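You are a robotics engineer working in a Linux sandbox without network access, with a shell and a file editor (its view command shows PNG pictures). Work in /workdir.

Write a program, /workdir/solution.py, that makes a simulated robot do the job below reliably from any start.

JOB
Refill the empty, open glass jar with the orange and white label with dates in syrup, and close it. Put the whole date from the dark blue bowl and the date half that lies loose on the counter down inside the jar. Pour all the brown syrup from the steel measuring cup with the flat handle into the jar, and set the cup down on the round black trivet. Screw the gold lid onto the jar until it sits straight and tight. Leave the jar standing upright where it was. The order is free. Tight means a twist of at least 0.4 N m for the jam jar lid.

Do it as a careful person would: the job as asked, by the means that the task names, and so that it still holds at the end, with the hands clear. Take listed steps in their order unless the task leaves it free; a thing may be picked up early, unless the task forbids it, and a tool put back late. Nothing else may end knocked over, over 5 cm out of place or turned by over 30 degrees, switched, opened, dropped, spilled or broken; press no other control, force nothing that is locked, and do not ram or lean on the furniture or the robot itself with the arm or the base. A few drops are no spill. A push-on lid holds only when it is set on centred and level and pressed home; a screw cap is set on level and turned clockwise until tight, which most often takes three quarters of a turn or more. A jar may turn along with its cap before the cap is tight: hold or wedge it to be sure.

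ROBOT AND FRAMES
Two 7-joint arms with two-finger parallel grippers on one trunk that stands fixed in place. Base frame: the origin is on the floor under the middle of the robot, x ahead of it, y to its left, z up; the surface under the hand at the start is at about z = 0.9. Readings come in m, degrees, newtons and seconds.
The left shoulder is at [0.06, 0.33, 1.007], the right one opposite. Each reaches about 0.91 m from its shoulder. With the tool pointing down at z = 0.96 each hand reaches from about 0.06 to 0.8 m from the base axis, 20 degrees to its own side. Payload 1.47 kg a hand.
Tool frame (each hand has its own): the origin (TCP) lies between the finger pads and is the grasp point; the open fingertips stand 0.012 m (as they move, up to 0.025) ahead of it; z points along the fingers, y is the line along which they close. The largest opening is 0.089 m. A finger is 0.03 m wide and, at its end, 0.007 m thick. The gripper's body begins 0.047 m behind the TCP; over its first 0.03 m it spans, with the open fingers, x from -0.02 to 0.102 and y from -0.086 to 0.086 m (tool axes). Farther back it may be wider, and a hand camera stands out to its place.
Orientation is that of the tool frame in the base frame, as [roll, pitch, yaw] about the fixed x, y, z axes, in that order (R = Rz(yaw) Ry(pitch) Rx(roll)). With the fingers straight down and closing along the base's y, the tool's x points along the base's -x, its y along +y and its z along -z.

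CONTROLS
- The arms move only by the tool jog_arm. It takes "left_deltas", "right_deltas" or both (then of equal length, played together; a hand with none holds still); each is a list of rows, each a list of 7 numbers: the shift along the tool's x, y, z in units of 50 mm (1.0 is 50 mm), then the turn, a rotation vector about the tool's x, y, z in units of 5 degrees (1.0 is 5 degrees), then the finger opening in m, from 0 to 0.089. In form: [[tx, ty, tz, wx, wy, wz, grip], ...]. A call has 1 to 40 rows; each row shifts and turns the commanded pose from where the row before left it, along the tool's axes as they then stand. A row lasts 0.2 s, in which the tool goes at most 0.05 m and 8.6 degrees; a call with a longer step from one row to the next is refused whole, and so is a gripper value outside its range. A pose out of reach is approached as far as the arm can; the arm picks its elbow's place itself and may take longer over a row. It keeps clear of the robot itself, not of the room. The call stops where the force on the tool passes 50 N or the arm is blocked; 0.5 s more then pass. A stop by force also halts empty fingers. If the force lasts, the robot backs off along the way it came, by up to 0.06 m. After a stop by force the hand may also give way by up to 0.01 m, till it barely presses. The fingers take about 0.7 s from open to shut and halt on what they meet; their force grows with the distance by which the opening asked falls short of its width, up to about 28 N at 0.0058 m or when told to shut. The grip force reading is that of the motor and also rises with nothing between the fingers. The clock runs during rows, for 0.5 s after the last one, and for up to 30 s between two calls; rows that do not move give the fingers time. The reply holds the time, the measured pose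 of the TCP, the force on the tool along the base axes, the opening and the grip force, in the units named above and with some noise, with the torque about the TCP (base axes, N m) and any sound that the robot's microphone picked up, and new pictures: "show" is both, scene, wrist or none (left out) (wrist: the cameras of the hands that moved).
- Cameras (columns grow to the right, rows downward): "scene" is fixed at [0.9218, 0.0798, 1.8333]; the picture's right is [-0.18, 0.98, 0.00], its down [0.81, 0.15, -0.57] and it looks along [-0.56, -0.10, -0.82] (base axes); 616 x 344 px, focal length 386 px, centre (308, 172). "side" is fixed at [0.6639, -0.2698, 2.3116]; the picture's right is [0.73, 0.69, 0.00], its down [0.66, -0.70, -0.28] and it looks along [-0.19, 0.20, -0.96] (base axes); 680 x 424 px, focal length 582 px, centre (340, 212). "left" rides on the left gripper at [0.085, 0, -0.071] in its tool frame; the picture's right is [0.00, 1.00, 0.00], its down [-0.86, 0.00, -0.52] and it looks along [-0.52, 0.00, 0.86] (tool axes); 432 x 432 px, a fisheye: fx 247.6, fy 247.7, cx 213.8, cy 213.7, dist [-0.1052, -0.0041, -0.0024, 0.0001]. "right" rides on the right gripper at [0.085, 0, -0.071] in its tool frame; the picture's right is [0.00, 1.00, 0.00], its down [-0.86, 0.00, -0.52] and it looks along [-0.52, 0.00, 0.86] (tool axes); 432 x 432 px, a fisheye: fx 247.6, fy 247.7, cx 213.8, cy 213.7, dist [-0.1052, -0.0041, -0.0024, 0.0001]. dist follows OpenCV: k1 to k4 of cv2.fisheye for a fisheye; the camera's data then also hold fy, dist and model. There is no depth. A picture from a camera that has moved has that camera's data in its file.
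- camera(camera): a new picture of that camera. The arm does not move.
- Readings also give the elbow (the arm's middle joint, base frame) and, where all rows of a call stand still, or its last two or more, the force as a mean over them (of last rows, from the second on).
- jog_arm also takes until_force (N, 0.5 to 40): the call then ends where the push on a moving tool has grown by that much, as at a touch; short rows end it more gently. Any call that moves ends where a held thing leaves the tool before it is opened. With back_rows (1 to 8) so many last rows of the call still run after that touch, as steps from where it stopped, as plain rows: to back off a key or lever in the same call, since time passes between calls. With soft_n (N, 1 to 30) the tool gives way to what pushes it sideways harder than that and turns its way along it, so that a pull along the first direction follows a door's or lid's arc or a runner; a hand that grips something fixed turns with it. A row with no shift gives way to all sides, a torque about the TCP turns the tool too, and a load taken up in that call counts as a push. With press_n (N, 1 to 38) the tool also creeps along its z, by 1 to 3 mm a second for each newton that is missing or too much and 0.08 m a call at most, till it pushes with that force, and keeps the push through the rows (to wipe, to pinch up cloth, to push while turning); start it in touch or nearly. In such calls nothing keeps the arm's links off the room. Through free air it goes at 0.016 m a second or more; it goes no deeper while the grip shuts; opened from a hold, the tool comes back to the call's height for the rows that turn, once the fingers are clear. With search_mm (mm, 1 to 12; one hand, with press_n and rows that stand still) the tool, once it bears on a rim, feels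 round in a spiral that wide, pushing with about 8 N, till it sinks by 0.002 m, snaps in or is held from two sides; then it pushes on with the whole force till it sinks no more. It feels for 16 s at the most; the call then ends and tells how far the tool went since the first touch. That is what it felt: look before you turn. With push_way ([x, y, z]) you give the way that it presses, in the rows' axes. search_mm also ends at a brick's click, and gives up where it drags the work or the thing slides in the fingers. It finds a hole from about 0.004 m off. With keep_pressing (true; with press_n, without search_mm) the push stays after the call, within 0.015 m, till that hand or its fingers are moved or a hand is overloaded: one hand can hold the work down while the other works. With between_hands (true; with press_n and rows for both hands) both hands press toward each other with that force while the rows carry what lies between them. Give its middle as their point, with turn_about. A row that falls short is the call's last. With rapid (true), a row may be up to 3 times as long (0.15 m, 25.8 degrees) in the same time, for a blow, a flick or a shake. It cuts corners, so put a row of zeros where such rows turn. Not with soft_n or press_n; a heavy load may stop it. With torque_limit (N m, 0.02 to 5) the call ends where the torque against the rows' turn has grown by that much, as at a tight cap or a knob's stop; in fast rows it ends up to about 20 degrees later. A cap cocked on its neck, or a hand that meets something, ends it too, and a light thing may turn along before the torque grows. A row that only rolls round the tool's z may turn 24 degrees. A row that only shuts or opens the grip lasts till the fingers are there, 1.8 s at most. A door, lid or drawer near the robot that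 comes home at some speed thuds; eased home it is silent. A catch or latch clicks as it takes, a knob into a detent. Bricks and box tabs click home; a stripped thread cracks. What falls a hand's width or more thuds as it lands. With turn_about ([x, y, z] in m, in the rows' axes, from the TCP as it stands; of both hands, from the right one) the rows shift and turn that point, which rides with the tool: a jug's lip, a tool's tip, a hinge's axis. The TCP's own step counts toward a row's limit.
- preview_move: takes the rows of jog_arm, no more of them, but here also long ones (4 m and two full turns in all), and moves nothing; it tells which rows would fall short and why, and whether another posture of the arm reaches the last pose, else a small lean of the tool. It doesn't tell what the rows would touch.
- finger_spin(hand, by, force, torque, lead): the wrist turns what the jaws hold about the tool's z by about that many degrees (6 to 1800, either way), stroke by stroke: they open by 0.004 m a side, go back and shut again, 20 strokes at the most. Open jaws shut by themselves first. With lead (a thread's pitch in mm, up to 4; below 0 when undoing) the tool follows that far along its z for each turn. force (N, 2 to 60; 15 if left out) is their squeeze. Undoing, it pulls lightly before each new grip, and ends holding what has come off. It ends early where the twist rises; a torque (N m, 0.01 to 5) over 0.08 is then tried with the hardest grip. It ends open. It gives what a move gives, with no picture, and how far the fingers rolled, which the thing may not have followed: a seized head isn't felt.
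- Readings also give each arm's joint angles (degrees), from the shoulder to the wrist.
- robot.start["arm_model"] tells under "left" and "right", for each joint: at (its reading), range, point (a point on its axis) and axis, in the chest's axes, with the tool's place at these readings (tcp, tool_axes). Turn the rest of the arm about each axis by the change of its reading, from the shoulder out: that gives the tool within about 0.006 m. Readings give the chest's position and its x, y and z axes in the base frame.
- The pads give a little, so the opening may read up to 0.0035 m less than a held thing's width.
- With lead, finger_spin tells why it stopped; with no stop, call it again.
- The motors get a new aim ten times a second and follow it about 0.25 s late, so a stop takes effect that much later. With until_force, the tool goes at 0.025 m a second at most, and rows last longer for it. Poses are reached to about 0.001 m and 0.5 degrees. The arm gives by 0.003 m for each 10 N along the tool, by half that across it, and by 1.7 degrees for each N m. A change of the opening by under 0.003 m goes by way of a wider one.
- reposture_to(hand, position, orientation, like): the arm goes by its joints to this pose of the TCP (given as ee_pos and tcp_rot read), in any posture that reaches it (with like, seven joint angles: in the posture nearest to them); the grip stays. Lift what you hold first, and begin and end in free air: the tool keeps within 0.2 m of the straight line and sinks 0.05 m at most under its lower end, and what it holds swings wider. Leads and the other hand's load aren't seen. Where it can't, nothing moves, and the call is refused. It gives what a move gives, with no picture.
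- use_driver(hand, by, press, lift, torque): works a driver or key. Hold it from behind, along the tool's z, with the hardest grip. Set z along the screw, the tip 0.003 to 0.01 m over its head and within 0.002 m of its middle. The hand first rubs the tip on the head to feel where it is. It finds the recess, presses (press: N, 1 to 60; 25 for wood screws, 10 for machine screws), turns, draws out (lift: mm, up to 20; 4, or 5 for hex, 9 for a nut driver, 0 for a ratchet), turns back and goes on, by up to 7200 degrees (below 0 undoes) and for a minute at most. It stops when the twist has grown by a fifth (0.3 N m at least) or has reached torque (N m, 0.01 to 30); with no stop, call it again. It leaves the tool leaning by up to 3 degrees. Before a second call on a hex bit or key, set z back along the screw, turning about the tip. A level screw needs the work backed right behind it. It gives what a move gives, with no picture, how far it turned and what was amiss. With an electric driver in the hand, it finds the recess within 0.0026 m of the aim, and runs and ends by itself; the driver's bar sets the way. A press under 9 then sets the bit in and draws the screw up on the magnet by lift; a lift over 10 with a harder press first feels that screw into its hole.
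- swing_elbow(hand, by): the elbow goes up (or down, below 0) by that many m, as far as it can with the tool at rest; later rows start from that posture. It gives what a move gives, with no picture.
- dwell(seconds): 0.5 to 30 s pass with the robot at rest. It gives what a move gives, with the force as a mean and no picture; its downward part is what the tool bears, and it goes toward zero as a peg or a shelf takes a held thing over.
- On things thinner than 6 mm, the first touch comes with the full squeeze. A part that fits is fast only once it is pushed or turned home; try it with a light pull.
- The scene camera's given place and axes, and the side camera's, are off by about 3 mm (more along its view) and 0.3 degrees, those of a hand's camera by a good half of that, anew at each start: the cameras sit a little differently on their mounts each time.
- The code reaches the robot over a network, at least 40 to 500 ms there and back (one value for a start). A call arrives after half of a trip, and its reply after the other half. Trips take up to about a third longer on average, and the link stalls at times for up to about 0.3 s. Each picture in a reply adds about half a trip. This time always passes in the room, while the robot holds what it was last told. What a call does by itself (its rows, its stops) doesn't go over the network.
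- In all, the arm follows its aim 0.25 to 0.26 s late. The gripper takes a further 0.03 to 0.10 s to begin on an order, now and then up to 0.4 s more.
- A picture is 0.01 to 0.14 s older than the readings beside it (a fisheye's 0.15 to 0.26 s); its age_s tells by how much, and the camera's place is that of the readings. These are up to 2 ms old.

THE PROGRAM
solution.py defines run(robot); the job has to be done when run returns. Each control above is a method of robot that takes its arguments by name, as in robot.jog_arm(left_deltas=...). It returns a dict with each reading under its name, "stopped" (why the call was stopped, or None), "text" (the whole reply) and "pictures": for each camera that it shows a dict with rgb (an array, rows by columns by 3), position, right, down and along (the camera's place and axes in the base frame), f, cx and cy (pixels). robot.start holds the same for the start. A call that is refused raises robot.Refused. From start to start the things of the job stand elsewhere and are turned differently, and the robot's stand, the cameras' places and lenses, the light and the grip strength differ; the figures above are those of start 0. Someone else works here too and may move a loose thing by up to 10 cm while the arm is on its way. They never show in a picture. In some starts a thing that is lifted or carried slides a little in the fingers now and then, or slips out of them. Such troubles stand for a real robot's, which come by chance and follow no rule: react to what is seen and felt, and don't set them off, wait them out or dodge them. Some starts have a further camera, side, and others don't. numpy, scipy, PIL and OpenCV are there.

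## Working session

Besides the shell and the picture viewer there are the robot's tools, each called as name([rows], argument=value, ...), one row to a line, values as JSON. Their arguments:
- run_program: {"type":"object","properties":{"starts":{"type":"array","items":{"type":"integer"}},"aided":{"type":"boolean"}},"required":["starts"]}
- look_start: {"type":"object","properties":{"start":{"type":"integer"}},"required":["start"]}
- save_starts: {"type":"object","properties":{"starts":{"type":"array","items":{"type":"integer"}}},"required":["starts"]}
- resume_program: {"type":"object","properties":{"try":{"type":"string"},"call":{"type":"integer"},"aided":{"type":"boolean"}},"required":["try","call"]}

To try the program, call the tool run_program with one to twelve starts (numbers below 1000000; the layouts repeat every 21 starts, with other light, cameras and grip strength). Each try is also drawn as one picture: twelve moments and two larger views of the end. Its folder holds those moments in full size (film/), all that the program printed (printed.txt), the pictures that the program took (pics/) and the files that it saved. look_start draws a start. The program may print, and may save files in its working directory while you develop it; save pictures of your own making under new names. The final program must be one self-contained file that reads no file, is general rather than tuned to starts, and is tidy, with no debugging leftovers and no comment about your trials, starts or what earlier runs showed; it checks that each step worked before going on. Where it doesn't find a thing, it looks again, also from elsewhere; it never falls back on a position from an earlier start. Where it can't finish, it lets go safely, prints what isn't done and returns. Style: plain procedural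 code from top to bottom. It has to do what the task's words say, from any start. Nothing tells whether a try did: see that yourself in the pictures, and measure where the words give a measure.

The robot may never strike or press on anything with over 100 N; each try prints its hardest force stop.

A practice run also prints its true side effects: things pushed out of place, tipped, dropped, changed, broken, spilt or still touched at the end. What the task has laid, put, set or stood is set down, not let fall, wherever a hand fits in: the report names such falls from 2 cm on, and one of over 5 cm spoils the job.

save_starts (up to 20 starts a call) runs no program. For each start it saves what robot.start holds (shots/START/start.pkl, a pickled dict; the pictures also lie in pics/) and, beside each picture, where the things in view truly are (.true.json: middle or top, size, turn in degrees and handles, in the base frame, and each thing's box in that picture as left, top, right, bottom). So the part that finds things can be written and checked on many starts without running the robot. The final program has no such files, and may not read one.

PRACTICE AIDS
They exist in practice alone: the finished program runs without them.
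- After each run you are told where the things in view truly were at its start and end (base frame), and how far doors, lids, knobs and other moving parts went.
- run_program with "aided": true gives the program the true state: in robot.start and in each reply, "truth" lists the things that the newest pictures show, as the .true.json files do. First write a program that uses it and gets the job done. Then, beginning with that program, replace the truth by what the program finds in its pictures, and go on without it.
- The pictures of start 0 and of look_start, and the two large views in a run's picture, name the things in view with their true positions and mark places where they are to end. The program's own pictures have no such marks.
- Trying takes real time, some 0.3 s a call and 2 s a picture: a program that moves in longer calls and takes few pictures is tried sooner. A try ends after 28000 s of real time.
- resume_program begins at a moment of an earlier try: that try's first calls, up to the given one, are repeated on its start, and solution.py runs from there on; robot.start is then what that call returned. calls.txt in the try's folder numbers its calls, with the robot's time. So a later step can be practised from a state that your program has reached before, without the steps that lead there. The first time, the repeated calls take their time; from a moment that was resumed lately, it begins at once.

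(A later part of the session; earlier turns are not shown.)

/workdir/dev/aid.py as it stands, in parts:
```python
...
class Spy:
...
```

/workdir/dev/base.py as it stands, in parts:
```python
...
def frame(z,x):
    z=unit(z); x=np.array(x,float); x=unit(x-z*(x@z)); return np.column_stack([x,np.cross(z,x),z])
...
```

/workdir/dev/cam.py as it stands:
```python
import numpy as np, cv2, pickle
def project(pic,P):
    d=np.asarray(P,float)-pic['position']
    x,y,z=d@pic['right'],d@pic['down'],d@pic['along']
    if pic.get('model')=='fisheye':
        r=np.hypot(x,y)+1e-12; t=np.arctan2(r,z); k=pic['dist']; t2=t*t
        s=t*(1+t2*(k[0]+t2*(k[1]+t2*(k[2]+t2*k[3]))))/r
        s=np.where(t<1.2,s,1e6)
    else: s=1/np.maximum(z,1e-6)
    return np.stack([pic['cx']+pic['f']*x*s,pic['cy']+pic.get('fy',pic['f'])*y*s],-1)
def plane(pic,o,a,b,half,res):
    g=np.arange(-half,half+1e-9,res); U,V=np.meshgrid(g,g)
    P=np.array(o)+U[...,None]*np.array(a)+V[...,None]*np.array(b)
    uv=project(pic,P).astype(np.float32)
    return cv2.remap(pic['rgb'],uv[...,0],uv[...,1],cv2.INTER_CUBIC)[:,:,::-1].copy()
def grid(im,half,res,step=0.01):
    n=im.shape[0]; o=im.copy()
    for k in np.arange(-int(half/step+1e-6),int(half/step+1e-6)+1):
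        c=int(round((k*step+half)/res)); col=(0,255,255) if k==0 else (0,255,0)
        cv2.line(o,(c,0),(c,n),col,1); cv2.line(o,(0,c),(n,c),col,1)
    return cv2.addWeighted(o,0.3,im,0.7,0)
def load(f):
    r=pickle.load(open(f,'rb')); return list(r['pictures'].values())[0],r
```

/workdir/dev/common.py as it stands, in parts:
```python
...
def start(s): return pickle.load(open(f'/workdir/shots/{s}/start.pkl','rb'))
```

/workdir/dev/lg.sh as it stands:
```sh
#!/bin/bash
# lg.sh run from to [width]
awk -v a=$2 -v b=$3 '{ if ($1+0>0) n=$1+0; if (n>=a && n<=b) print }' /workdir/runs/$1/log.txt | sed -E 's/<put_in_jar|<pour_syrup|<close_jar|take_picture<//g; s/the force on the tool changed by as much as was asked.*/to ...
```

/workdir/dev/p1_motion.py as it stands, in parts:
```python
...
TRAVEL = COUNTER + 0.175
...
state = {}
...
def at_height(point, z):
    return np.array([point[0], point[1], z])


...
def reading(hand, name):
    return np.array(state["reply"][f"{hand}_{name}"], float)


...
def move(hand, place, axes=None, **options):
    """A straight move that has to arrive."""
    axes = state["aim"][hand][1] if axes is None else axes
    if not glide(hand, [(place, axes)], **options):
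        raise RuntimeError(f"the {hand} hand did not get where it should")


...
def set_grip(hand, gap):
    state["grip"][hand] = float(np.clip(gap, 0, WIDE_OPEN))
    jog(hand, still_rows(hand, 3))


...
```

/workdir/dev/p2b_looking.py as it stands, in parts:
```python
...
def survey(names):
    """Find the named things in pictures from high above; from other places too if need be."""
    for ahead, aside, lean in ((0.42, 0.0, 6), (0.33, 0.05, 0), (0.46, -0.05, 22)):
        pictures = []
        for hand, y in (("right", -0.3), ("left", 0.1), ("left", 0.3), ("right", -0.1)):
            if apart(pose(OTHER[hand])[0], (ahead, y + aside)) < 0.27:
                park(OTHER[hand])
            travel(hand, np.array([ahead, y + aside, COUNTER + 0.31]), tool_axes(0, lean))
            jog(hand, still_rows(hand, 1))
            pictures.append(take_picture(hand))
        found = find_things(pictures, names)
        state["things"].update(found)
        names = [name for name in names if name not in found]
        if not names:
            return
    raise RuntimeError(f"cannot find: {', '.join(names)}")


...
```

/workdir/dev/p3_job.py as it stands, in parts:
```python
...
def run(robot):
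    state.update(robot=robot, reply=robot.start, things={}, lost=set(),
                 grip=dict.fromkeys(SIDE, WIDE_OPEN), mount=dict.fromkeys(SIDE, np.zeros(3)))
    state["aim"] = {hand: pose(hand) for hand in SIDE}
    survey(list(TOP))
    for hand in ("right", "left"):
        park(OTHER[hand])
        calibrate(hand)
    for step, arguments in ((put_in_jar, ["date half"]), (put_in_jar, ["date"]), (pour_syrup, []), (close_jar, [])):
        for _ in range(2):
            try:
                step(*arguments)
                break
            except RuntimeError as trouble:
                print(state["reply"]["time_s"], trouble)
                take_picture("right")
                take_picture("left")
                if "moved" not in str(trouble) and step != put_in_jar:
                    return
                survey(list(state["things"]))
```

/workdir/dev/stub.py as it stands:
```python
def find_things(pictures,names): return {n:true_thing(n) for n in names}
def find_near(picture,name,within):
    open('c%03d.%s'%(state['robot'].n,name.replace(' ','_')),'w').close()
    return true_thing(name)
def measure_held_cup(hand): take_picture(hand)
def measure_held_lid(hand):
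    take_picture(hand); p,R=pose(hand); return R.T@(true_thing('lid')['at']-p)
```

```bash
cd /workdir/dev; cat > data.py <<'EOF'
import glob,pickle,cv2,numpy as np,os,sys
from scipy.spatial.transform import Rotation
np.set_printoptions(precision=4,suppress=True,linewidth=200)
def load(f):
    r=pickle.load(open(f,'rb')); r['pic']['rgb']=cv2.imdecode(r['pic']['rgb'],1); h=r['cam']; r['file']=f
    r['p']=np.array(r['last'][h+'_ee_pos']); r['R']=Rotation.from_euler('xyz',r['last'][h+'_tcp_rot'],degrees=True).as_matrix()
    if not r['tag']:
        t=[x.rsplit('.',1)[1].replace('_',' ') for x in glob.glob(f[:-3]+'*') if not x.endswith('pkl')]; r['tag']=t[0] if t else ''
    r['id']=f.split('/')[-2].replace('start','')+' '+f[-7:-4]
    return r
def files(*pats): return [f for p in pats for f in sorted(glob.glob(f'/workdir/runs/{p}/c[0-9][0-9][0-9].pkl'))]
def true_at(r,n):
    if n=='bowl' and n not in r['true']: return np.array([*r['true']['date']['centre'][:2],0.938])
    t=r['true'][n]; c=np.array(t['centre'],float); y=np.radians(t['yaw'])
    if n=='cup': c[:2]-=0.0435*np.array([np.cos(y),np.sin(y)])
    c[2]=t['foot_top_z'][1]; return c
EOF
cat > t_inhand.py <<'EOF'
from data import *
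for f in files(*sys.argv[1:]):
    r=load(f)
    for n in ('date','date half','cup','lid'):
        t=r['true'].get(n)
        if t and t['centre'][2]>0.96 and np.linalg.norm(t['centre']-r['p'])<0.07 and r['last'][r['cam']+'_gripper_force']>2:
            print(r['id'],n,(r['R'].T@(t['centre']-r['p'])*1000).round(),'tilt',t['tilt'],'lean %.0f'%np.degrees(np.arctan2(r['R'][2,0],-r['R'][2,2])),r['last'][r['cam']+'_finger_gap'],r['last'][r['cam']+'_gripper_force'])
EOF
python3 t_inhand.py 013_start[46]; grep -h "mean\|\] *\[-\?0\.[0-9]*, " ../runs/013*/log.txt | grep -o "\[[-0-9., ]*\] *$"
```

```text
013_4 044 date half [-1. -0. 19.] tilt 0 lean 0 0.0233 8.6
013_4 047 date half [-0. -0. 19.] tilt 0 lean 0 0.0233 8.0
013_4 073 date [-0.  0. 16.] tilt 0 lean 0 0.0236 7.9
013_4 075 date [-1.  0. 15.] tilt 0 lean 0 0.0236 7.4
013_4 098 cup [-38. -33.   3.] tilt 0 lean 35 0.0776 23.5
013_4 100 cup [-39. -33.   3.] tilt 0 lean 35 0.0776 23.6
013_4 102 cup [-38. -33.   3.] tilt 35 lean 0 0.0776 24.0
013_4 104 cup [-38. -33.   3.] tilt 55 lean -20 0.0776 23.9
013_4 106 cup [-39. -33.   3.] tilt 79 lean -45 0.0776 23.3
013_4 108 cup [-39. -33.   3.] tilt 112 lean -77 0.0776 23.4
013_4 110 cup [-39. -33.   3.] tilt 112 lean -77 0.0776 23.0
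013_4 112 cup [-39. -33.   3.] tilt 0 lean 35 0.0776 23.4
013_4 114 cup [-38. -32.   5.] tilt 3 lean 35 0.0776 23.2
013_4 140 lid [ 0.  0. 14.] tilt 0 lean -0 0.0607 24.0
013_4 141 lid [ 0.  0. 14.] tilt 0 lean -0 0.0607 24.0
013_4 145 lid [ 0. -0. 15.] tilt 0 lean -0 0.0607 23.9
013_4 167 lid [56. -0. -9.] tilt 0 lean 76 0.0694 24.0
013_4 198 lid [54. -0. -8.] tilt 0 lean 76 0.0694 23.9
013_6 048 date half [ 0.  0. 20.] tilt 0 lean 0 0.0237 5.8
013_6 051 date half [ 0. -0. 19.] tilt 0 lean -0 0.0237 6.3
013_6 077 date [ 0.  0. 18.] tilt 6 lean 0 0.0238 9.1
013_6 080 date [-0. -0. 17.] tilt 6 lean 0 0.0238 9.2
013_6 104 cup [-38.  33.   3.] tilt 0 lean 35 0.0777 28.2
013_6 106 cup [-39.  32.   3.] tilt 0 lean 35 0.0777 27.6
013_6 108 cup [-38.  32.   3.] tilt 35 lean -0 0.0777 27.8
013_6 110 cup [-39.  33.   3.] tilt 55 lean -20 0.0777 27.5
013_6 112 cup [-38.  33.   3.] tilt 80 lean -45 0.0777 27.5
013_6 114 cup [-39.  33.   3.] tilt 112 lean -77 0.0777 26.4
013_6 116 cup [-39.  33.   3.] tilt 112 lean -77 0.0777 27.1
013_6 118 cup [-39.  32.   2.] tilt 0 lean 35 0.0777 27.2
013_6 120 cup [-39.  33.   2.] tilt 0 lean 35 0.0777 26.3
013_6 143 lid [ 1. -0. 15.] tilt 0 lean 0 0.0611 28.4
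013_6 144 lid [ 1. -0. 15.] tilt 0 lean 0 0.0611 28.4
013_6 148 lid [ 1.  0. 15.] tilt 0 lean 0 0.0611 28.1
013_6 171 lid [55. -0. -8.] tilt 0 lean 76 0.0701 27.1
013_6 204 lid [53. -0. -7.] tilt 0 lean 76 0.0701 27.1
[0.07, -0.06, -0.77]
[0.05, 0.03, -0.51]
[0.21, -0.03, -0.79]
[0.01, -0.05, -0.76]
```

```bash
cd /workdir/dev; cat > t_ortho.py <<'EOF'
from data import *
from cam import project
rows=[]
for run in sys.argv[1:]:
    rs=[r for r in map(load,files(run)[:4])]
    xs=np.arange(0.85,0.17,-0.002); ys=np.arange(0.5,-0.6,-0.002); X,Y=np.meshgrid(xs,ys,indexing='ij'); P=np.stack([X,Y,0*X+0.905],-1)
    ims=[]
    for r in (rs[0],rs[1]):
        uv=project(r['pic'],P).astype(np.float32); ims.append(cv2.remap(r['pic']['rgb'],uv[...,0],uv[...,1],cv2.INTER_CUBIC)[:,:,::-1])
    rows.append(np.hstack(ims))
cv2.imwrite('/workdir/pics/m.png',np.vstack(rows))
EOF
python3 t_ortho.py 013_start1 013_start6 012_start5
```

```text
(no output)
```

View /workdir/pics/m.png

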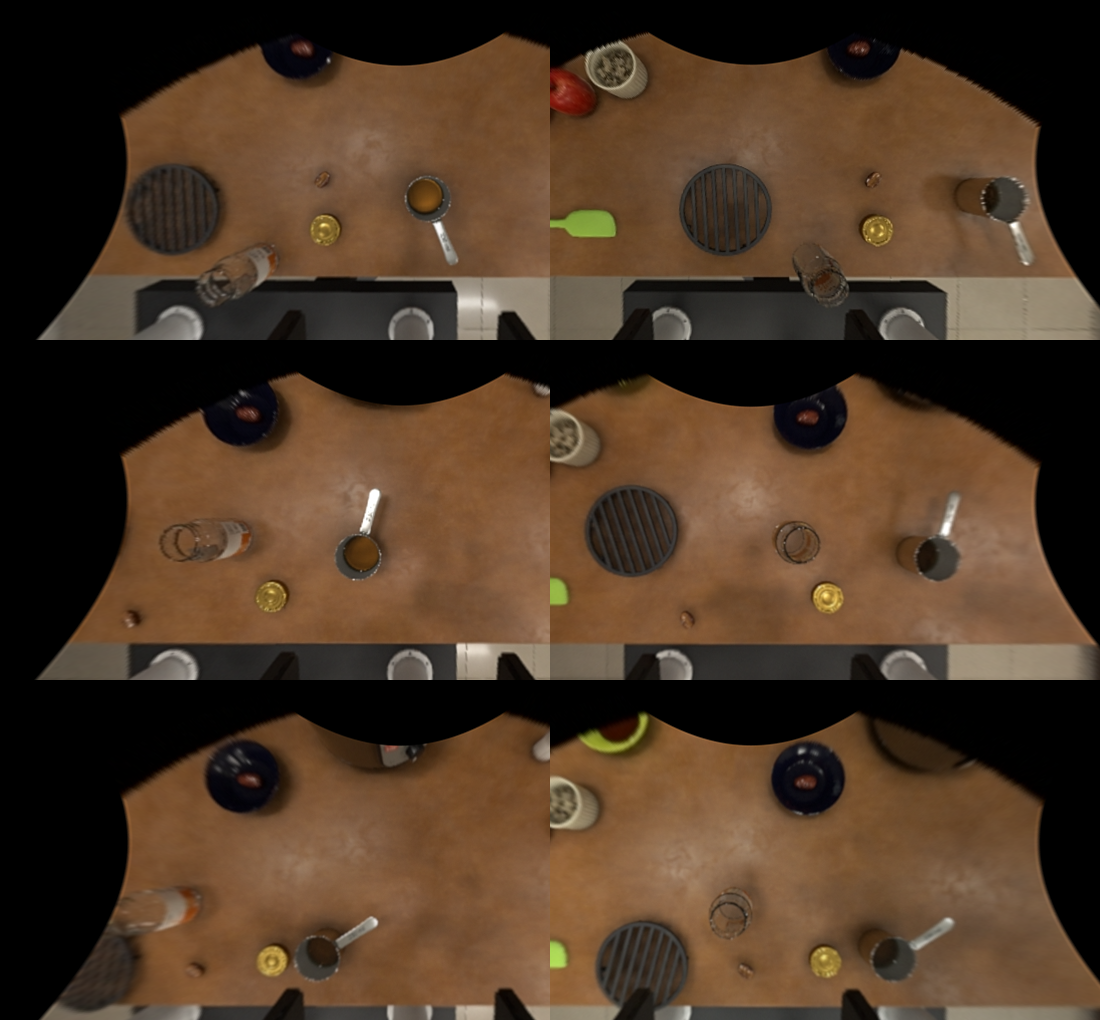

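```bash
cd /workdir/dev; cat > t_crop.py <<'EOF'
from data import *
from cam import plane
def tile(ims,cols,out='m'):
    ims=list(ims)
    while len(ims)%cols: ims.append(0*ims[0])
    cv2.imwrite(f'/workdir/pics/{out}.png',np.vstack([np.hstack(ims[i:i+cols]) for i in range(0,len(ims),cols)]))
if __name__=='__main__':
    rows={}
    for f in files('011*','012_start[2358]','013*'):
        r=load(f); n=r['tag']
        if n in('date','date half'):
            c=true_at(r,n); c[2]-=0.004 if n=='date half' else 0.009
            rows.setdefault((n,'confirm' in r['who']),[]).append(plane(r['pic'],c,[0,-1,0],[-1,0,0],0.035,0.0005))
        if n=='jar' and 'look_down' in r['who'] and r['last'][r['cam']+'_gripper_force']<2 and 'put_in' in r['who']:
            c=true_at(r,n); c[2]=0.912
            rows.setdefault((n,r['true']['date']['centre'][0]<0.6),[]).append(plane(r['pic'],c,[0,-1,0],[-1,0,0],0.056,0.0008))
    tile([i for k in rows for i in (rows[k]+[0*rows[k][0]]*9)[:9]],9)
EOF
python3 t_crop.py
```

```text
(no output)
```

View /workdir/pics/m.png

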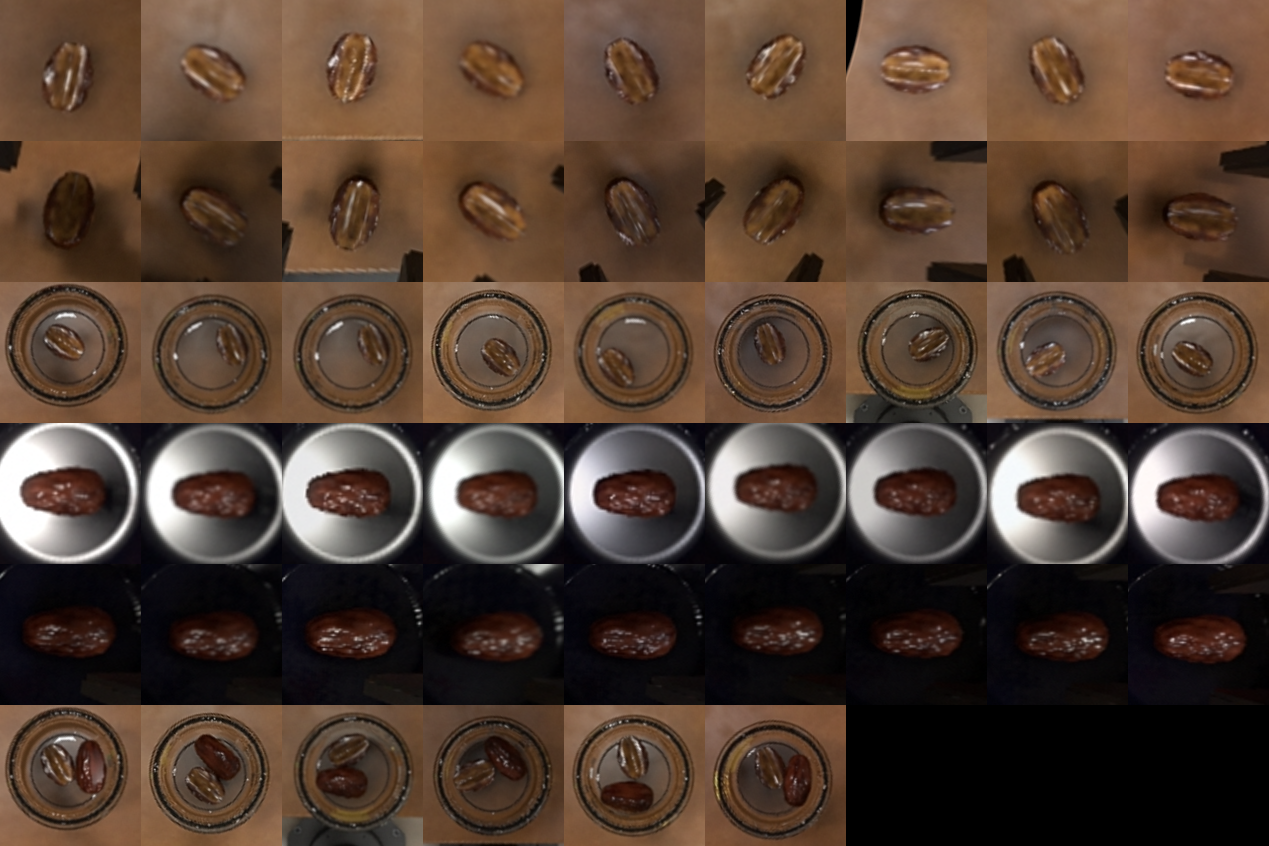

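```bash
cd /workdir/dev; sed -i 's/((0.42, 0.0, 6), (0.33, 0.05, 0), (0.46, -0.05, 22))/((0.42, 0.0, 16), (0.33, 0.05, 0), (0.48, -0.05, 24))/' p2b_looking.py
cat > wrap.py <<'EOF'
_run=run
import os
MODE='MODE_HERE'
def run(robot):
    global rise
    rng=np.random.default_rng(int(robot.start['right_ee_pos'][0]*1e4)+int(robot.start['pictures']['left']['f']*100))
    if 'drop' in MODE:
        _rise=rise; done=set()
        def rise(hand,z=TRAVEL):
            import inspect
            _rise(hand,z); fr=inspect.stack(0)[1]
            key=(fr.function,fr.frame.f_locals.get('name'))
            if fr.function in('put_in_jar','take_lid','take_date') and reading(hand,'gripper_force')>2 and key not in done:
                done.add(key); p,R=state['aim'][hand]; g=p+(at_height(state['things']['jar']['at'],p[2])-p)*rng.uniform(0.25,0.6)
                move(hand,g,R); grip=state['grip'][hand]; set_grip(hand,reading(hand,'finger_gap')+0.006); set_grip(hand,grip); print('dropped',key)
    _run(Spy(robot))
EOF
cat > build.sh <<'EOF'
#!/bin/bash
# build.sh stub|spy|final [mode]
cd /workdir/dev
case $1 in
 stub) cat p1_motion.py p2b_looking.py p3_job.py aid.py stub.py wrap.py | sed "s/MODE_HERE/$2/" > ../solution.py;;
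 spy) cat p1_motion.py p2_vision.py p2b_looking.py p3_job.py aid.py wrap.py | sed "s/MODE_HERE/$2/" > ../solution.py;;
 final) cat p1_motion.py p2_vision.py p2b_looking.py p3_job.py > ../solution.py;;
esac
python3 -m py_compile ../solution.py; wc -l ../solution.py
EOF
sed -i 's/if "moved" not in str(trouble) and step != put_in_jar:/if "moved" not in str(trouble) and "not in the fingers" not in str(trouble) and step != put_in_jar:/; s/                survey(list(state\["things"\]))/                set_grip("left", WIDE_OPEN); set_grip("right", WIDE_OPEN); survey(list(state["things"]))/' p3_job.py
./build.sh stub drop
```

```text
842 ../solution.py
```

run_program(starts=[23,1030,2047,3011,4045,5012], aided=true)

```text
start 23: the program ran to its end; ended at 337 s after 227 calls; force stops 0; side effects: none; picture: runs/014_start23/film.png
truly, at the start (base frame, m): date middle [0.693, -0.108, 0.916], turned -90.0 degrees; orange marmalade jar middle [0.491, -0.141, 0.951], turned 66.0 degrees; date half middle [0.503, 0.003, 0.906], turned -125.0 degrees; measuring cup middle [0.403, -0.336, 0.926], turned -103.0 degrees; trivet middle [0.377, 0.036, 0.909], turned -179.0 degrees; jam jar lid middle [0.34, -0.15, 0.907], turned -90.0 degrees; date bowl middle [0.693, -0.108, 0.919], turned -90.0 degrees
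truly, at the end (base frame, m): date middle [0.492, -0.157, 0.915], turned 175.0 degrees; orange marmalade jar middle [0.491, -0.141, 0.951], turned 66.0 degrees; date half middle [0.504, -0.128, 0.91], turned 130.0 degrees; measuring cup middle [0.346, 0.01, 0.944], turned -139.0 degrees; trivet middle [0.377, 0.036, 0.909], turned -179.0 degrees; jam jar lid middle [0.416, -0.146, 0.907], turned -94.0 degrees; spatula middle [0.35, 0.509, 0.904], turned -90.0 degrees; apple middle [0.575, 0.535, 0.933], turned 10.0 degrees; date bowl middle [0.694, -0.108, 0.919], turned -90.0 degrees; apple middle [0.6, 0.44, 0.933], turned -40.0 degrees; pressure key middle [0.709, -0.387, 1.053], slid to -0.0 (shut 0.0, open 0.002); steam key middle [0.709, -0.387, 1.032], slid to -0.0 (shut 0.0, open 0.002); stop key middle [0.709, -0.387, 1.004], slid to -0.0 (shut 0.0, open 0.002); apple piece middle [0.765, -0.326, 1.047], turned -58.0 degrees
truly, parts that move: pressure key slides from 0 (shut) to 2 (open) mm: -0 at the start, -0 to -0 on the way, -0 at the end; steam key slides from 0 (shut) to 2 (open) mm: -0 at the start, -0 to -0 on the way, -0 at the end; stop key slides from 0 (shut) to 2 (open) mm: -0 at the start, -0 to -0 on the way, -0 at the end; simmer key slides from 0 (shut) to 2 (open) mm: -0 at the start, -0 to -0 on the way, -0 at the end; minutes dial turns from 0 (shut) to 270 (open) degrees: 0 at the start, 0 to 0 on the way, 0 at the end; warm key slides from 0 (shut) to 2 (open) mm: -0 at the start, -0 to -0 on the way, -0 at the end; top left drawer unit drawer slides from 0 (shut) to 475 (open) mm: 0 at the start, 0 to 0 on the way, 0 at the end; start key slides from 0 (shut) to 2 (open) mm: -0 at the start, -0 to -0 on the way, -0 at the end
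dropped ('put_in_jar', 'date half')
74.1 the date half slipped out
dropped ('put_in_jar', 'date')
155.7 the date slipped out
pour plan 20 25 -20
dropped ('take_lid', None)
315.8 the lid is not in the fingers
336.0 the right hand cannot get at the lid

start 1030: the program ran to its end; ended at 469 s after 306 calls; force stops 0; side effects: none; picture: runs/014_start1030/film.png
truly, at the start (base frame, m): date middle [0.743, -0.108, 0.916], turned -90.0 degrees; orange marmalade jar middle [0.328, -0.02, 0.951], turned -32.0 degrees; date half middle [0.489, -0.144, 0.906], turned 143.0 degrees; measuring cup middle [0.418, -0.363, 0.926], turned -158.0 degrees; trivet middle [0.43, 0.148, 0.909], turned 3.0 degrees; jam jar lid middle [0.39, -0.15, 0.907], turned -90.0 degrees
truly, at the end (base frame, m): date middle [0.325, -0.013, 0.912], turned -101.0 degrees; orange marmalade jar middle [0.328, -0.02, 0.951], turned -33.0 degrees; date half middle [0.446, -0.156, 0.906], turned 64.0 degrees; measuring cup middle [0.412, 0.181, 0.944], turned 128.0 degrees; trivet middle [0.43, 0.148, 0.909], turned 3.0 degrees; spatula middle [0.4, 0.509, 0.904], turned -90.0 degrees; apple middle [0.625, 0.535, 0.933], turned 10.0 degrees; apple middle [0.65, 0.44, 0.933], turned -40.0 degrees
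truly, parts that move: pressure key slides from 0 (shut) to 2 (open) mm: -0 at the start, -0 to -0 on the way, -0 at the end; steam key slides from 0 (shut) to 2 (open) mm: -0 at the start, -0 to -0 on the way, -0 at the end; stop key slides from 0 (shut) to 2 (open) mm: -0 at the start, -0 to -0 on the way, -0 at the end; simmer key slides from 0 (shut) to 2 (open) mm: -0 at the start, -0 to -0 on the way, -0 at the end; minutes dial turns from 0 (shut) to 270 (open) degrees: 0 at the start, 0 to 0 on the way, 0 at the end; warm key slides from 0 (shut) to 2 (open) mm: -0 at the start, -0 to -0 on the way, -0 at the end; start key slides from 0 (shut) to 2 (open) mm: -0 at the start, -0 to -0 on the way, -0 at the end; top left drawer unit drawer slides from 0 (shut) to 475 (open) mm: 0 at the start, 0 to 0 on the way, 0 at the end
dropped ('put_in_jar', 'date half')
65.7 the date half slipped out
96.5 the left hand cannot get at the date half
dropped ('put_in_jar', 'date')
145.9 the date slipped out
pour plan 20 50 -120
dropped ('take_lid', None)
307.7 the lid is not in the fingers
seat 0.0003993122074597011

start 2047: the program ran to its end; ended at 542 s after 303 calls; force stops 0; side effects: none; picture: runs/014_start2047/film.png
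truly, at the start (base frame, m): date middle [0.693, -0.008, 0.916], turned -90.0 degrees; orange marmalade jar middle [0.469, -0.033, 0.951], turned -125.0 degrees; date half middle [0.49, 0.078, 0.906], turned -149.0 degrees; measuring cup middle [0.399, -0.356, 0.926], turned 24.0 degrees; trivet middle [0.339, 0.211, 0.909], turned 110.0 degrees; jam jar lid middle [0.34, -0.05, 0.907], turned -90.0 degrees
truly, at the end (base frame, m): date middle [0.522, -0.093, 0.91], turned 17.0 degrees; orange marmalade jar middle [0.469, -0.033, 0.951], turned -125.0 degrees; date half middle [0.456, -0.046, 0.91], turned 123.0 degrees; measuring cup middle [0.32, 0.242, 0.944], turned 123.0 degrees; trivet middle [0.339, 0.211, 0.909], turned 110.0 degrees; spatula middle [0.35, 0.609, 0.904], turned -90.0 degrees; apple middle [0.6, 0.54, 0.933], turned -40.0 degrees; apple middle [0.575, 0.635, 0.933], turned 10.0 degrees; dial middle [0.6, -0.67, 0.948], turned to 0.0 degrees (shut 0.0, open 355.0)
truly, parts that move: pressure key slides from 0 (shut) to 2 (open) mm: -0 at the start, -0 to -0 on the way, -0 at the end; minutes dial turns from 0 (shut) to 270 (open) degrees: 0 at the start, 0 to 0 on the way, 0 at the end; steam key slides from 0 (shut) to 2 (open) mm: -0 at the start, -0 to -0 on the way, -0 at the end; stop key slides from 0 (shut) to 2 (open) mm: -0 at the start, -0 to -0 on the way, -0 at the end; simmer key slides from 0 (shut) to 2 (open) mm: -0 at the start, -0 to -0 on the way, -0 at the end; warm key slides from 0 (shut) to 2 (open) mm: -0 at the start, -0 to -0 on the way, -0 at the end; start key slides from 0 (shut) to 2 (open) mm: -0 at the start, -0 to -0 on the way, -0 at the end; dial turns from 0 (shut) to 355 (open) degrees: 0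 at the start, 0 to 0 on the way, 0 at the end
dropped ('put_in_jar', 'date half')
85.7 the date half slipped out
dropped ('put_in_jar', 'date')
186.9 the date slipped out
217.3 the left hand cannot get at the date
pour plan 20 25 40
dropped ('take_lid', None)
359.8 the lid is not in the fingers
seat -0.0003987190303638144

start 3011: the program ran to its end; ended at 506 s after 303 calls; force stops 0; side effects: none; picture: runs/014_start3011/film.png
truly, at the start (base frame, m): date middle [0.693, -0.058, 0.916], turned -90.0 degrees; orange marmalade jar middle [0.432, -0.188, 0.951], turned -167.0 degrees; date half middle [0.482, -0.013, 0.906], turned -151.0 degrees; measuring cup middle [0.357, -0.378, 0.926], turned 41.0 degrees; trivet middle [0.332, 0.087, 0.909], turned 15.0 degrees; spatula middle [0.35, 0.559, 0.904], turned -90.0 degrees; jam jar lid middle [0.34, -0.1, 0.907], turned -90.0 degrees; apple middle [0.6, 0.49, 0.933], turned -40.0 degrees; apple middle [0.575, 0.585, 0.933], turned 10.0 degrees
truly, at the end (base frame, m): date middle [0.423, -0.193, 0.915], turned 14.0 degrees; orange marmalade jar middle [0.432, -0.188, 0.951], turned -167.0 degrees; date half middle [0.419, -0.173, 0.916], turned 29.0 degrees; measuring cup middle [0.312, 0.113, 0.944], turned 131.0 degrees; trivet middle [0.332, 0.087, 0.909], turned 15.0 degrees; spatula middle [0.35, 0.559, 0.904], turned -90.0 degrees; apple middle [0.575, 0.585, 0.933], turned 10.0 degrees; jam jar lid middle [0.432, -0.188, 1.0], turned -65.0 degrees; apple middle [0.6, 0.49, 0.933], turned -40.0 degrees
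truly, parts that move: minutes dial turns from 0 (shut) to 270 (open) degrees: 0 at the start, 0 to 0 on the way, 0 at the end; pressure key slides from 0 (shut) to 2 (open) mm: -0 at the start, -0 to -0 on the way, -0 at the end; steam key slides from 0 (shut) to 2 (open) mm: -0 at the start, -0 to -0 on the way, -0 at the end; stop key slides from 0 (shut) to 2 (open) mm: -0 at the start, -0 to -0 on the way, -0 at the end; simmer key slides from 0 (shut) to 2 (open) mm: -0 at the start, -0 to -0 on the way, -0 at the end; warm key slides from 0 (shut) to 2 (open) mm: -0 at the start, -0 to -0 on the way, -0 at the end; start key slides from 0 (shut) to 2 (open) mm: -0 at the start, -0 to -0 on the way, -0 at the end; dial turns from 0 (shut) to 355 (open) degrees: 0 at the start, 0 to 0 on the way, 0 at the end
dropped ('put_in_jar', 'date half')
76.1 the date half slipped out
dropped ('put_in_jar', 'date')
162.1 the date slipped out
pour plan 35 0 60
dropped ('take_lid', None)
340.5 the lid is not in the fingers
seat -0.00040017735670905275

start 4045: the program ran to its end; ended at 528 s after 298 calls; force stops 0; side effects: none; picture: runs/014_start4045/film.png
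truly, at the start (base frame, m): date middle [0.693, -0.058, 0.916], turned -90.0 degrees; orange marmalade jar middle [0.466, -0.157, 0.951], turned 54.0 degrees; date half middle [0.459, 0.284, 0.906], turned -134.0 degrees; measuring cup middle [0.427, -0.308, 0.926], turned -39.0 degrees; trivet middle [0.369, 0.133, 0.909], turned -81.0 degrees; jam jar lid middle [0.34, -0.1, 0.907], turned -90.0 degrees; pressure key middle [0.709, -0.336, 1.053], slid to -0.0 (shut 0.0, open 0.002)
truly, at the end (base frame, m): date middle [0.535, -0.213, 0.911], turned -140.0 degrees; orange marmalade jar middle [0.466, -0.157, 0.951], turned 54.0 degrees; date half middle [0.464, -0.152, 0.91], turned -39.0 degrees; measuring cup middle [0.411, 0.119, 0.944], turned -14.0 degrees; trivet middle [0.369, 0.133, 0.909], turned -81.0 degrees; spatula middle [0.35, 0.559, 0.904], turned -90.0 degrees; apple middle [0.575, 0.585, 0.933], turned 10.0 degrees; apple middle [0.6, 0.49, 0.933], turned -40.0 degrees; jam jar lid middle [0.466, -0.157, 1.0], turned -86.0 degrees
truly, parts that move: pressure key slides from 0 (shut) to 2 (open) mm: -0 at the start, -0 to -0 on the way, -0 at the end; steam key slides from 0 (shut) to 2 (open) mm: -0 at the start, -0 to -0 on the way, -0 at the end; minutes dial turns from 0 (shut) to 270 (open) degrees: 0 at the start, 0 to 0 on the way, 0 at the end; stop key slides from 0 (shut) to 2 (open) mm: -0 at the start, -0 to -0 on the way, -0 at the end; simmer key slides from 0 (shut) to 2 (open) mm: -0 at the start, -0 to -0 on the way, -0 at the end; warm key slides from 0 (shut) to 2 (open) mm: -0 at the start, -0 to -0 on the way, -0 at the end; start key slides from 0 (shut) to 2 (open) mm: -0 at the start, -0 to -0 on the way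, -0 at the end
dropped ('put_in_jar', 'date half')
79.1 the date half slipped out
dropped ('put_in_jar', 'date')
183.2 the date slipped out
210.6 the left hand cannot get at the date
pour plan 20 -25 -20
dropped ('take_lid', None)
352.2 the lid is not in the fingers
seat 0.0036986766271889238

start 5012: the program ran to its end; ended at 435 s after 296 calls; force stops 0; side effects: none; picture: runs/014_start5012/film.png
truly, at the start (base frame, m): date middle [0.743, -0.108, 0.916], turned -90.0 degrees; orange marmalade jar middle [0.526, 0.0, 0.951], turned -64.0 degrees; date half middle [0.336, -0.061, 0.906], turned 107.0 degrees; measuring cup middle [0.378, -0.334, 0.926], turned -148.0 degrees; trivet middle [0.516, 0.212, 0.909], turned 172.0 degrees; jam jar lid middle [0.39, -0.15, 0.907], turned -90.0 degrees
truly, at the end (base frame, m): date middle [0.517, 0.004, 0.914], turned 7.0 degrees; orange marmalade jar middle [0.526, 0.0, 0.951], turned -65.0 degrees; date half middle [0.525, -0.015, 0.91], turned -165.0 degrees; measuring cup middle [0.474, 0.213, 0.944], turned 177.0 degrees; trivet middle [0.516, 0.212, 0.909], turned 172.0 degrees; spatula middle [0.4, 0.509, 0.904], turned -90.0 degrees; apple middle [0.625, 0.535, 0.933], turned 10.0 degrees; apple middle [0.65, 0.44, 0.933], turned -40.0 degrees
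truly, parts that move: minutes dial turns from 0 (shut) to 270 (open) degrees: 0 at the start, 0 to 0 on the way, 0 at the end; pressure key slides from 0 (shut) to 2 (open) mm: -0 at the start, -0 to -0 on the way, -0 at the end; steam key slides from 0 (shut) to 2 (open) mm: -0 at the start, -0 to -0 on the way, -0 at the end; stop key slides from 0 (shut) to 2 (open) mm: -0 at the start, -0 to -0 on the way, -0 at the end; warm key slides from 0 (shut) to 2 (open) mm: -0 at the start, -0 to -0 on the way, -0 at the end; simmer key slides from 0 (shut) to 2 (open) mm: -0 at the start, -0 to -0 on the way, -0 at the end; pantry cupboard door turns from 0 (shut) to 108 (open) degrees: 0 at the start, 0 to 0 on the way, 0 at the end; start key slides from 0 (shut) to 2 (open) mm: -0 at the start, -0 to -0 on the way, -0 at the end
dropped ('put_in_jar', 'date half')
61.9 the date half slipped out
dropped ('put_in_jar', 'date')
137.1 the date slipped out
pour plan 20 50 40
dropped ('take_lid', None)
284.7 the lid is not in the fingers
seat -0.0006995226023998047
```

```bash
cd /workdir/dev; for d in ../runs/014*; do echo -n "$(basename $d): "; grep -E "# (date|lid)" $d/log.txt | grep -E "0\.9[01][0-9]?\]" | sed -E 's/ *# //; s/\[.*\] [-0-9.]+//' | tr '\n' ';'; echo; done; python3 t_inhand.py '014*' | awk '{k=$1 $3 $4; line=$0; $2=""; $NF=""; $(NF-1)=""; print line}' | grep -E "4045" | grep -v "lid \[5"; n=$(grep "feel_down<close_jar" ../runs/014_start4045/log.txt | cut -d' ' -f1); ./lg.sh 014_start4045 $((n-6)) $((n+6)) 140
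```

```text
014_start1030: date  0;date half  0;lid  0;date half  0;date  155;date  155;date  172;date  175;lid  0;date  155;
014_start2047: date  0;date half  0;lid  0;date half  0;date half  0;date  0;lid  0;
014_start23: date  0;date half  0;lid  0;date half  0;date  155;date  64;date half  0;date  66;date  64;date  66;lid  0;
014_start3011: date  0;date half  0;lid  0;date half  0;date half  115;date  64;date  64;lid  0;
014_start4045: date  0;date half  0;lid  0;date half  0;date half  0;date  59;lid  0;
014_start5012: date  0;date half  0;lid  0;date half  0;date half  0;date  155;date  111;date half  0;date  105;lid  0;date  112;
014_4045 078 date half [ 1.  0. 20.] tilt 0 lean 0 0.0236 4.6
014_4045 081 date half [ 0. -0. 20.] tilt 0 lean 0 0.0236 4.5
014_4045 163 cup [-46.  17.   9.] tilt 0 lean 20 0.0776 21.8
014_4045 165 cup [-46.  18.   9.] tilt 0 lean 20 0.0776 22.0
014_4045 167 cup [-46.  19.  10.] tilt 35 lean -15 0.0776 21.6
014_4045 169 cup [-46.  19.  10.] tilt 55 lean -35 0.0776 21.8
014_4045 171 cup [-45.  18.  10.] tilt 80 lean -60 0.0776 21.9
014_4045 173 cup [-46.  18.   9.] tilt 112 lean -92 0.0776 20.6
014_4045 175 cup [-46.  18.   9.] tilt 112 lean -92 0.0776 20.7
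014_4045 177 cup [-45.  18.   9.] tilt 0 lean 20 0.0776 20.4
014_4045 179 cup [-46.  18.   9.] tilt 0 lean 20 0.0776 21.3
014_4045 233 lid [ 1. -0. 12.] tilt 1 lean 0 0.0602 21.6
014_4045 234 lid [ 1. -0. 12.] tilt 1 lean 0 0.0602 21.6
014_4045 238 lid [ 0. -0.  9.] tilt 1 lean 0 0.0596 20.6
233 camera right look_down 
      # lid [0.388, -0.19, 1.063] 177.0 1
234 camera right measure_held_lid 
235 move r t402.2 p[0.4653 -0.1570 1.0738] r[179.8 0.0 22.9] F[-0 -1 0] T[0.02 0.02 0.01] g0.0596 20.5 q[21 -8 2 108 0 80 0]  
236 move<move_exactly r t404.1 p[0.4646 -0.1567 1.0309] r[179.8 0.0 22.9] F[-1 -0 -1] T[0.01 -0.04 0.03] g0.0596 21.0 q[21 -7 2 114 0 73 0] 
237 move<move_exactly r t405.5 p[0.4656 -0.1573 1.0312] r[179.8 0.0 22.9] F[-0 -0 -0] T[0.01 -0.01 0.00] g0.0596 20.6 q[21 -7 2 114 0 73 0] 
238 camera right close_jar 
      # lid [0.466, -0.157, 1.022] 177.0 1
239 feel_down r t408.5 p[0.4663 -0.1586 1.0189] r[179.9 0.0 22.9] F[-1 -1 0] T[0.00 0.00 0.01] g0.0596 20.8 q[21 -7 2 116 0 71 -0] stopped i
240 set_grip r t410.1 p[0.4663 -0.1586 1.0189] r[179.8 0.0 22.9] F[-0 -0 -0] T[0.01 0.02 0.00] g0.072 0.1 q[21 -7 2 116 0 71 -0]  
241 rise<rise r t411.7 p[0.4650 -0.1592 1.0753] r[179.8 0.0 22.9] F[0 0 0] T[-0.02 0.01 -0.01] g0.072 0.0 q[21 -8 2 108 0 80 -0]  
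242 swing<travel<camera_over<look_down r t413.9 p[0.3878 -0.1901 1.0749] r[179.8 0.0 22.9] F[0 0 0] T[-0.02 -0.02 0.01] g0.072 0.0 q[20 -24 
243 camera_over<look_down r t415.1 p[0.3878 -0.1901 1.0749] r[179.8 0.0 22.9] F[0 0 -1] T[0.01 0.00 -0.02] g0.072 0.0 q[20 -24 2 122 1 81 -0
244 camera right look_down 
      # lid [0.466, -0.157, 1.002] 176.0 0
245 swing<travel<park r t417.8 p[0.3303 -0.5001 1.2372] r[-179.8 9.8 -90.1] F[0 0 1] T[0.01 0.00 0.02] g0.072 0.0 q[-38 -16 -1 87 8 115 55] 
```

```bash
cd /workdir/dev; cat > t_col.py <<'EOF'
from data import *
from cam import project
S={}
g=np.arange(-0.1,0.1,0.001); U,V=np.meshgrid(g,g); D=np.hypot(U,V)
def col(r,c,lo,hi):
    P=c+np.stack([U,V,0*U],-1)[(D>=lo)&(D<hi)]; uv=project(r['pic'],P)
    if (np.hypot(*(uv-214).T)>205).any() or (uv[:,1]>330).any(): return None
    x=r['pic']['rgb'][uv[:,1].round().astype(int),uv[:,0].round().astype(int)].astype(float); L=np.log(x+10)
    return np.r_[np.mean(L[:,0]-L[:,1]),np.mean(L[:,2]-L[:,1]),np.exp(L[:,1].mean())-10]
REG={'lid':(0,0.027),'cup':(0.032,0.037),'trivet':(0.083,0.088),'bowl':(0.038,0.062),'date':(0,0.008),'date half':(0,0.01),'jar':(0.023,0.027)}
for f in files('011*','012*','013*','014*'):
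    r=load(f); sv='survey' in r['who']
    if sv and int(f[-7:-4])>20: continue
    for n in (REG if sv else [r['tag']] if r['tag'] else []):
        c=true_at(r,n)
        if c[2]>1.005: continue
        v=col(r,c,*REG[n])
        if v is not None: S.setdefault((n,'survey' if sv else 'conf' if 'confirm' in r['who'] else 'down'),[]).append(v)
    if sv:
        v=col(r,np.array([0.6,r['p'][1]*0.5,0.9]),0,0.02)
        if v is not None: S.setdefault(('wood',''),[]).append(v)
for k in sorted(S):
    a=np.percentile(S[k],[0,10,50,90,100],axis=0).T; print(f'{k[0]:9s} {k[1]:6s} {len(S[k]):3d}',*[' '.join(f'{x:5.2f}' if i<2 else f'{x:4.0f}' for x in a[i])+' |' for i in range(3)])
EOF
python3 t_col.py
cat > t_crop2.py <<'EOF'
from t_crop import *
rows={}
for f in files('013_start[14]','014_start[345]*'):
    r=load(f); n=r['tag']; w=r['who']; held=r['last'][r['cam']+'_gripper_force']>2
    if n=='jar':
        c=true_at(r,n); k='jd' if 'look_down' in w and 'close' in w else 'jc' if 'confirm' in w and 'put_in' in w else 'jp' if 'confirm' in w and 'pour' in w else None
        if k: rows.setdefault(k,{})[r['id'][:-4]]=plane(r['pic'],c,r['pic']['right'],np.cross(r['pic']['right'],[0,0,1]),0.05,0.0004)
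tile([i for k in rows for i in rows[k].values()],5)
EOF
python3 t_crop2.py
```

```text
bowl      survey   2 -0.01 -0.00  0.02  0.05  0.06 |  0.38  0.39  0.41  0.43  0.44 |   10   10   12   14   14 |
cup       conf    12  0.05  0.05  0.12  0.17  0.22 | -0.28 -0.22 -0.15 -0.08 -0.08 |   39   41   54   71   77 |
cup       down    30 -0.01  0.04  0.07  0.10  0.14 | -0.12 -0.11 -0.08 -0.04 -0.02 |   51   55   68   88  104 |
cup       survey  45  0.07  0.12  0.17  0.21  0.23 | -0.37 -0.32 -0.23 -0.16 -0.10 |   38   47   55   67   80 |
date      conf    23  0.44  0.47  0.55  0.63  0.66 | -0.38 -0.32 -0.24 -0.18 -0.16 |   19   23   30   39   49 |
date      down    25  0.45  0.48  0.54  0.63  0.70 | -0.33 -0.27 -0.21 -0.15 -0.14 |   34   38   44   56   63 |
date      survey  14  0.46  0.47  0.56  0.61  0.63 | -0.28 -0.24 -0.19 -0.15 -0.10 |   34   40   47   59   60 |
date half conf    24  0.26  0.28  0.35  0.43  0.47 | -0.62 -0.53 -0.40 -0.25 -0.21 |   23   40   49   62   82 |
date half down    24  0.21  0.29  0.34  0.40  0.40 | -0.50 -0.46 -0.39 -0.34 -0.23 |   57   62   74   92  104 |
date half survey  71  0.23  0.29  0.36  0.43  0.46 | -0.54 -0.49 -0.38 -0.30 -0.25 |   52   60   74   92  117 |
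jar       conf    43  0.15  0.21  0.27  0.32  0.36 | -0.33 -0.32 -0.26 -0.20 -0.16 |   38   42   49   63   73 |
jar       down   109  0.08  0.16  0.24  0.30  0.33 | -0.84 -0.47 -0.27 -0.19 -0.11 |   36   45   56  117  200 |
jar       survey  65  0.06  0.12  0.25  0.29  0.40 | -0.41 -0.31 -0.23 -0.14 -0.04 |   42   50   64   81   94 |
lid       conf    20  0.14  0.16  0.22  0.26  0.29 | -0.82 -0.82 -0.75 -0.65 -0.63 |   43   48   84  123  153 |
lid       down    97  0.06  0.12  0.19  0.22  0.27 | -0.82 -0.76 -0.70 -0.63 -0.46 |   92  113  148  181  231 |
lid       survey  76  0.10  0.15  0.20  0.24  0.27 | -0.78 -0.75 -0.69 -0.59 -0.51 |   78  102  129  154  196 |
trivet    conf     7 -0.01  0.01  0.07  0.11  0.12 | -0.07 -0.06 -0.05 -0.04 -0.02 |   48   49   57   65   69 |
trivet    survey  54 -0.02  0.05  0.09  0.15  0.17 | -0.16 -0.14 -0.06 -0.01  0.05 |   42   48   56   69   93 |
wood              76  0.19  0.26  0.30  0.34  0.38 | -0.42 -0.37 -0.29 -0.24 -0.14 |   29   80   95  114  151 |
```

View /workdir/pics/m.png

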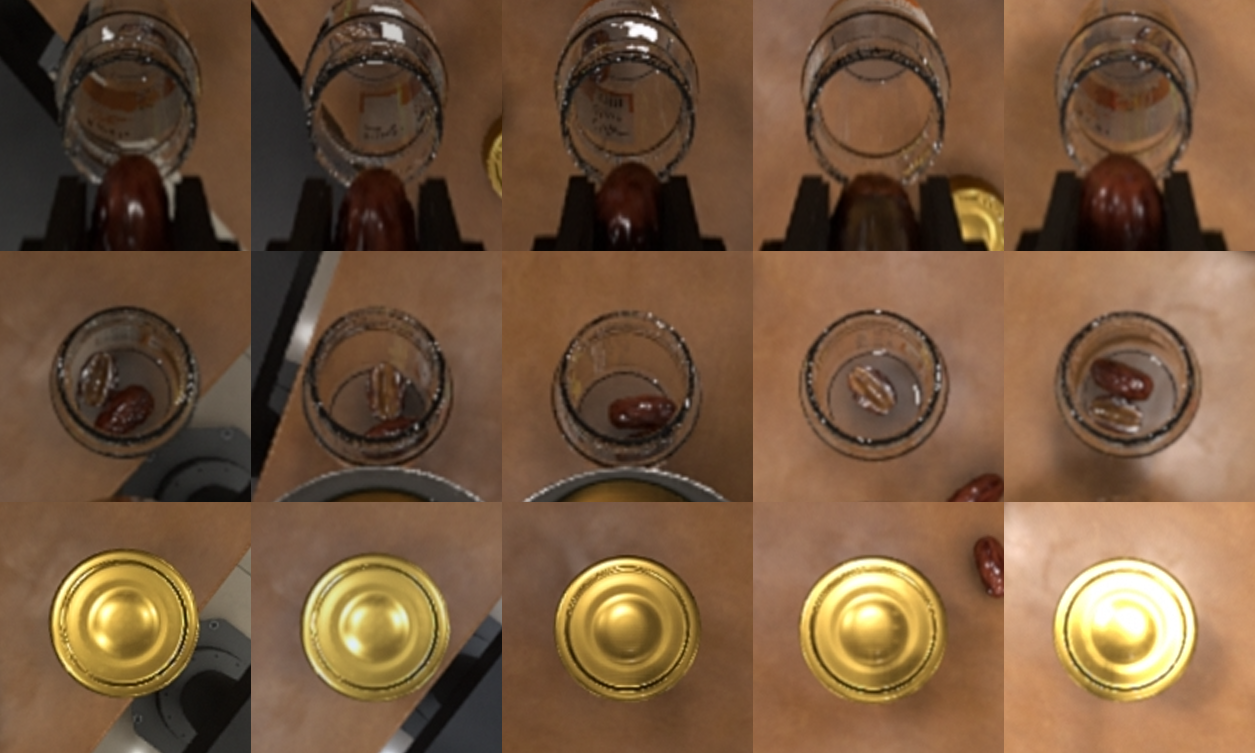

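```bash
cd /workdir/dev; cat > t_crop3.py <<'EOF'
from t_crop import *
from cam import project
ims=[]
def pick(run,who,idx):
    L=[r for r in map(load,files(run)) if who(r['who'])]; return [L[i] for i in idx]
rs=pick('014_start4045',lambda w:'held_lid' in w or w.startswith('take_picture<close_jar'),[0,1,3,4])+pick('013_start4',lambda w:'held_cup' in w,[1,3,4,7])
tile([cv2.resize(r['pic']['rgb'][:,:,::-1],None,fx=0.8,fy=0.8,interpolation=cv2.INTER_AREA) for r in rs],4)
EOF
python3 t_crop3.py
```

```text
(no output)
```

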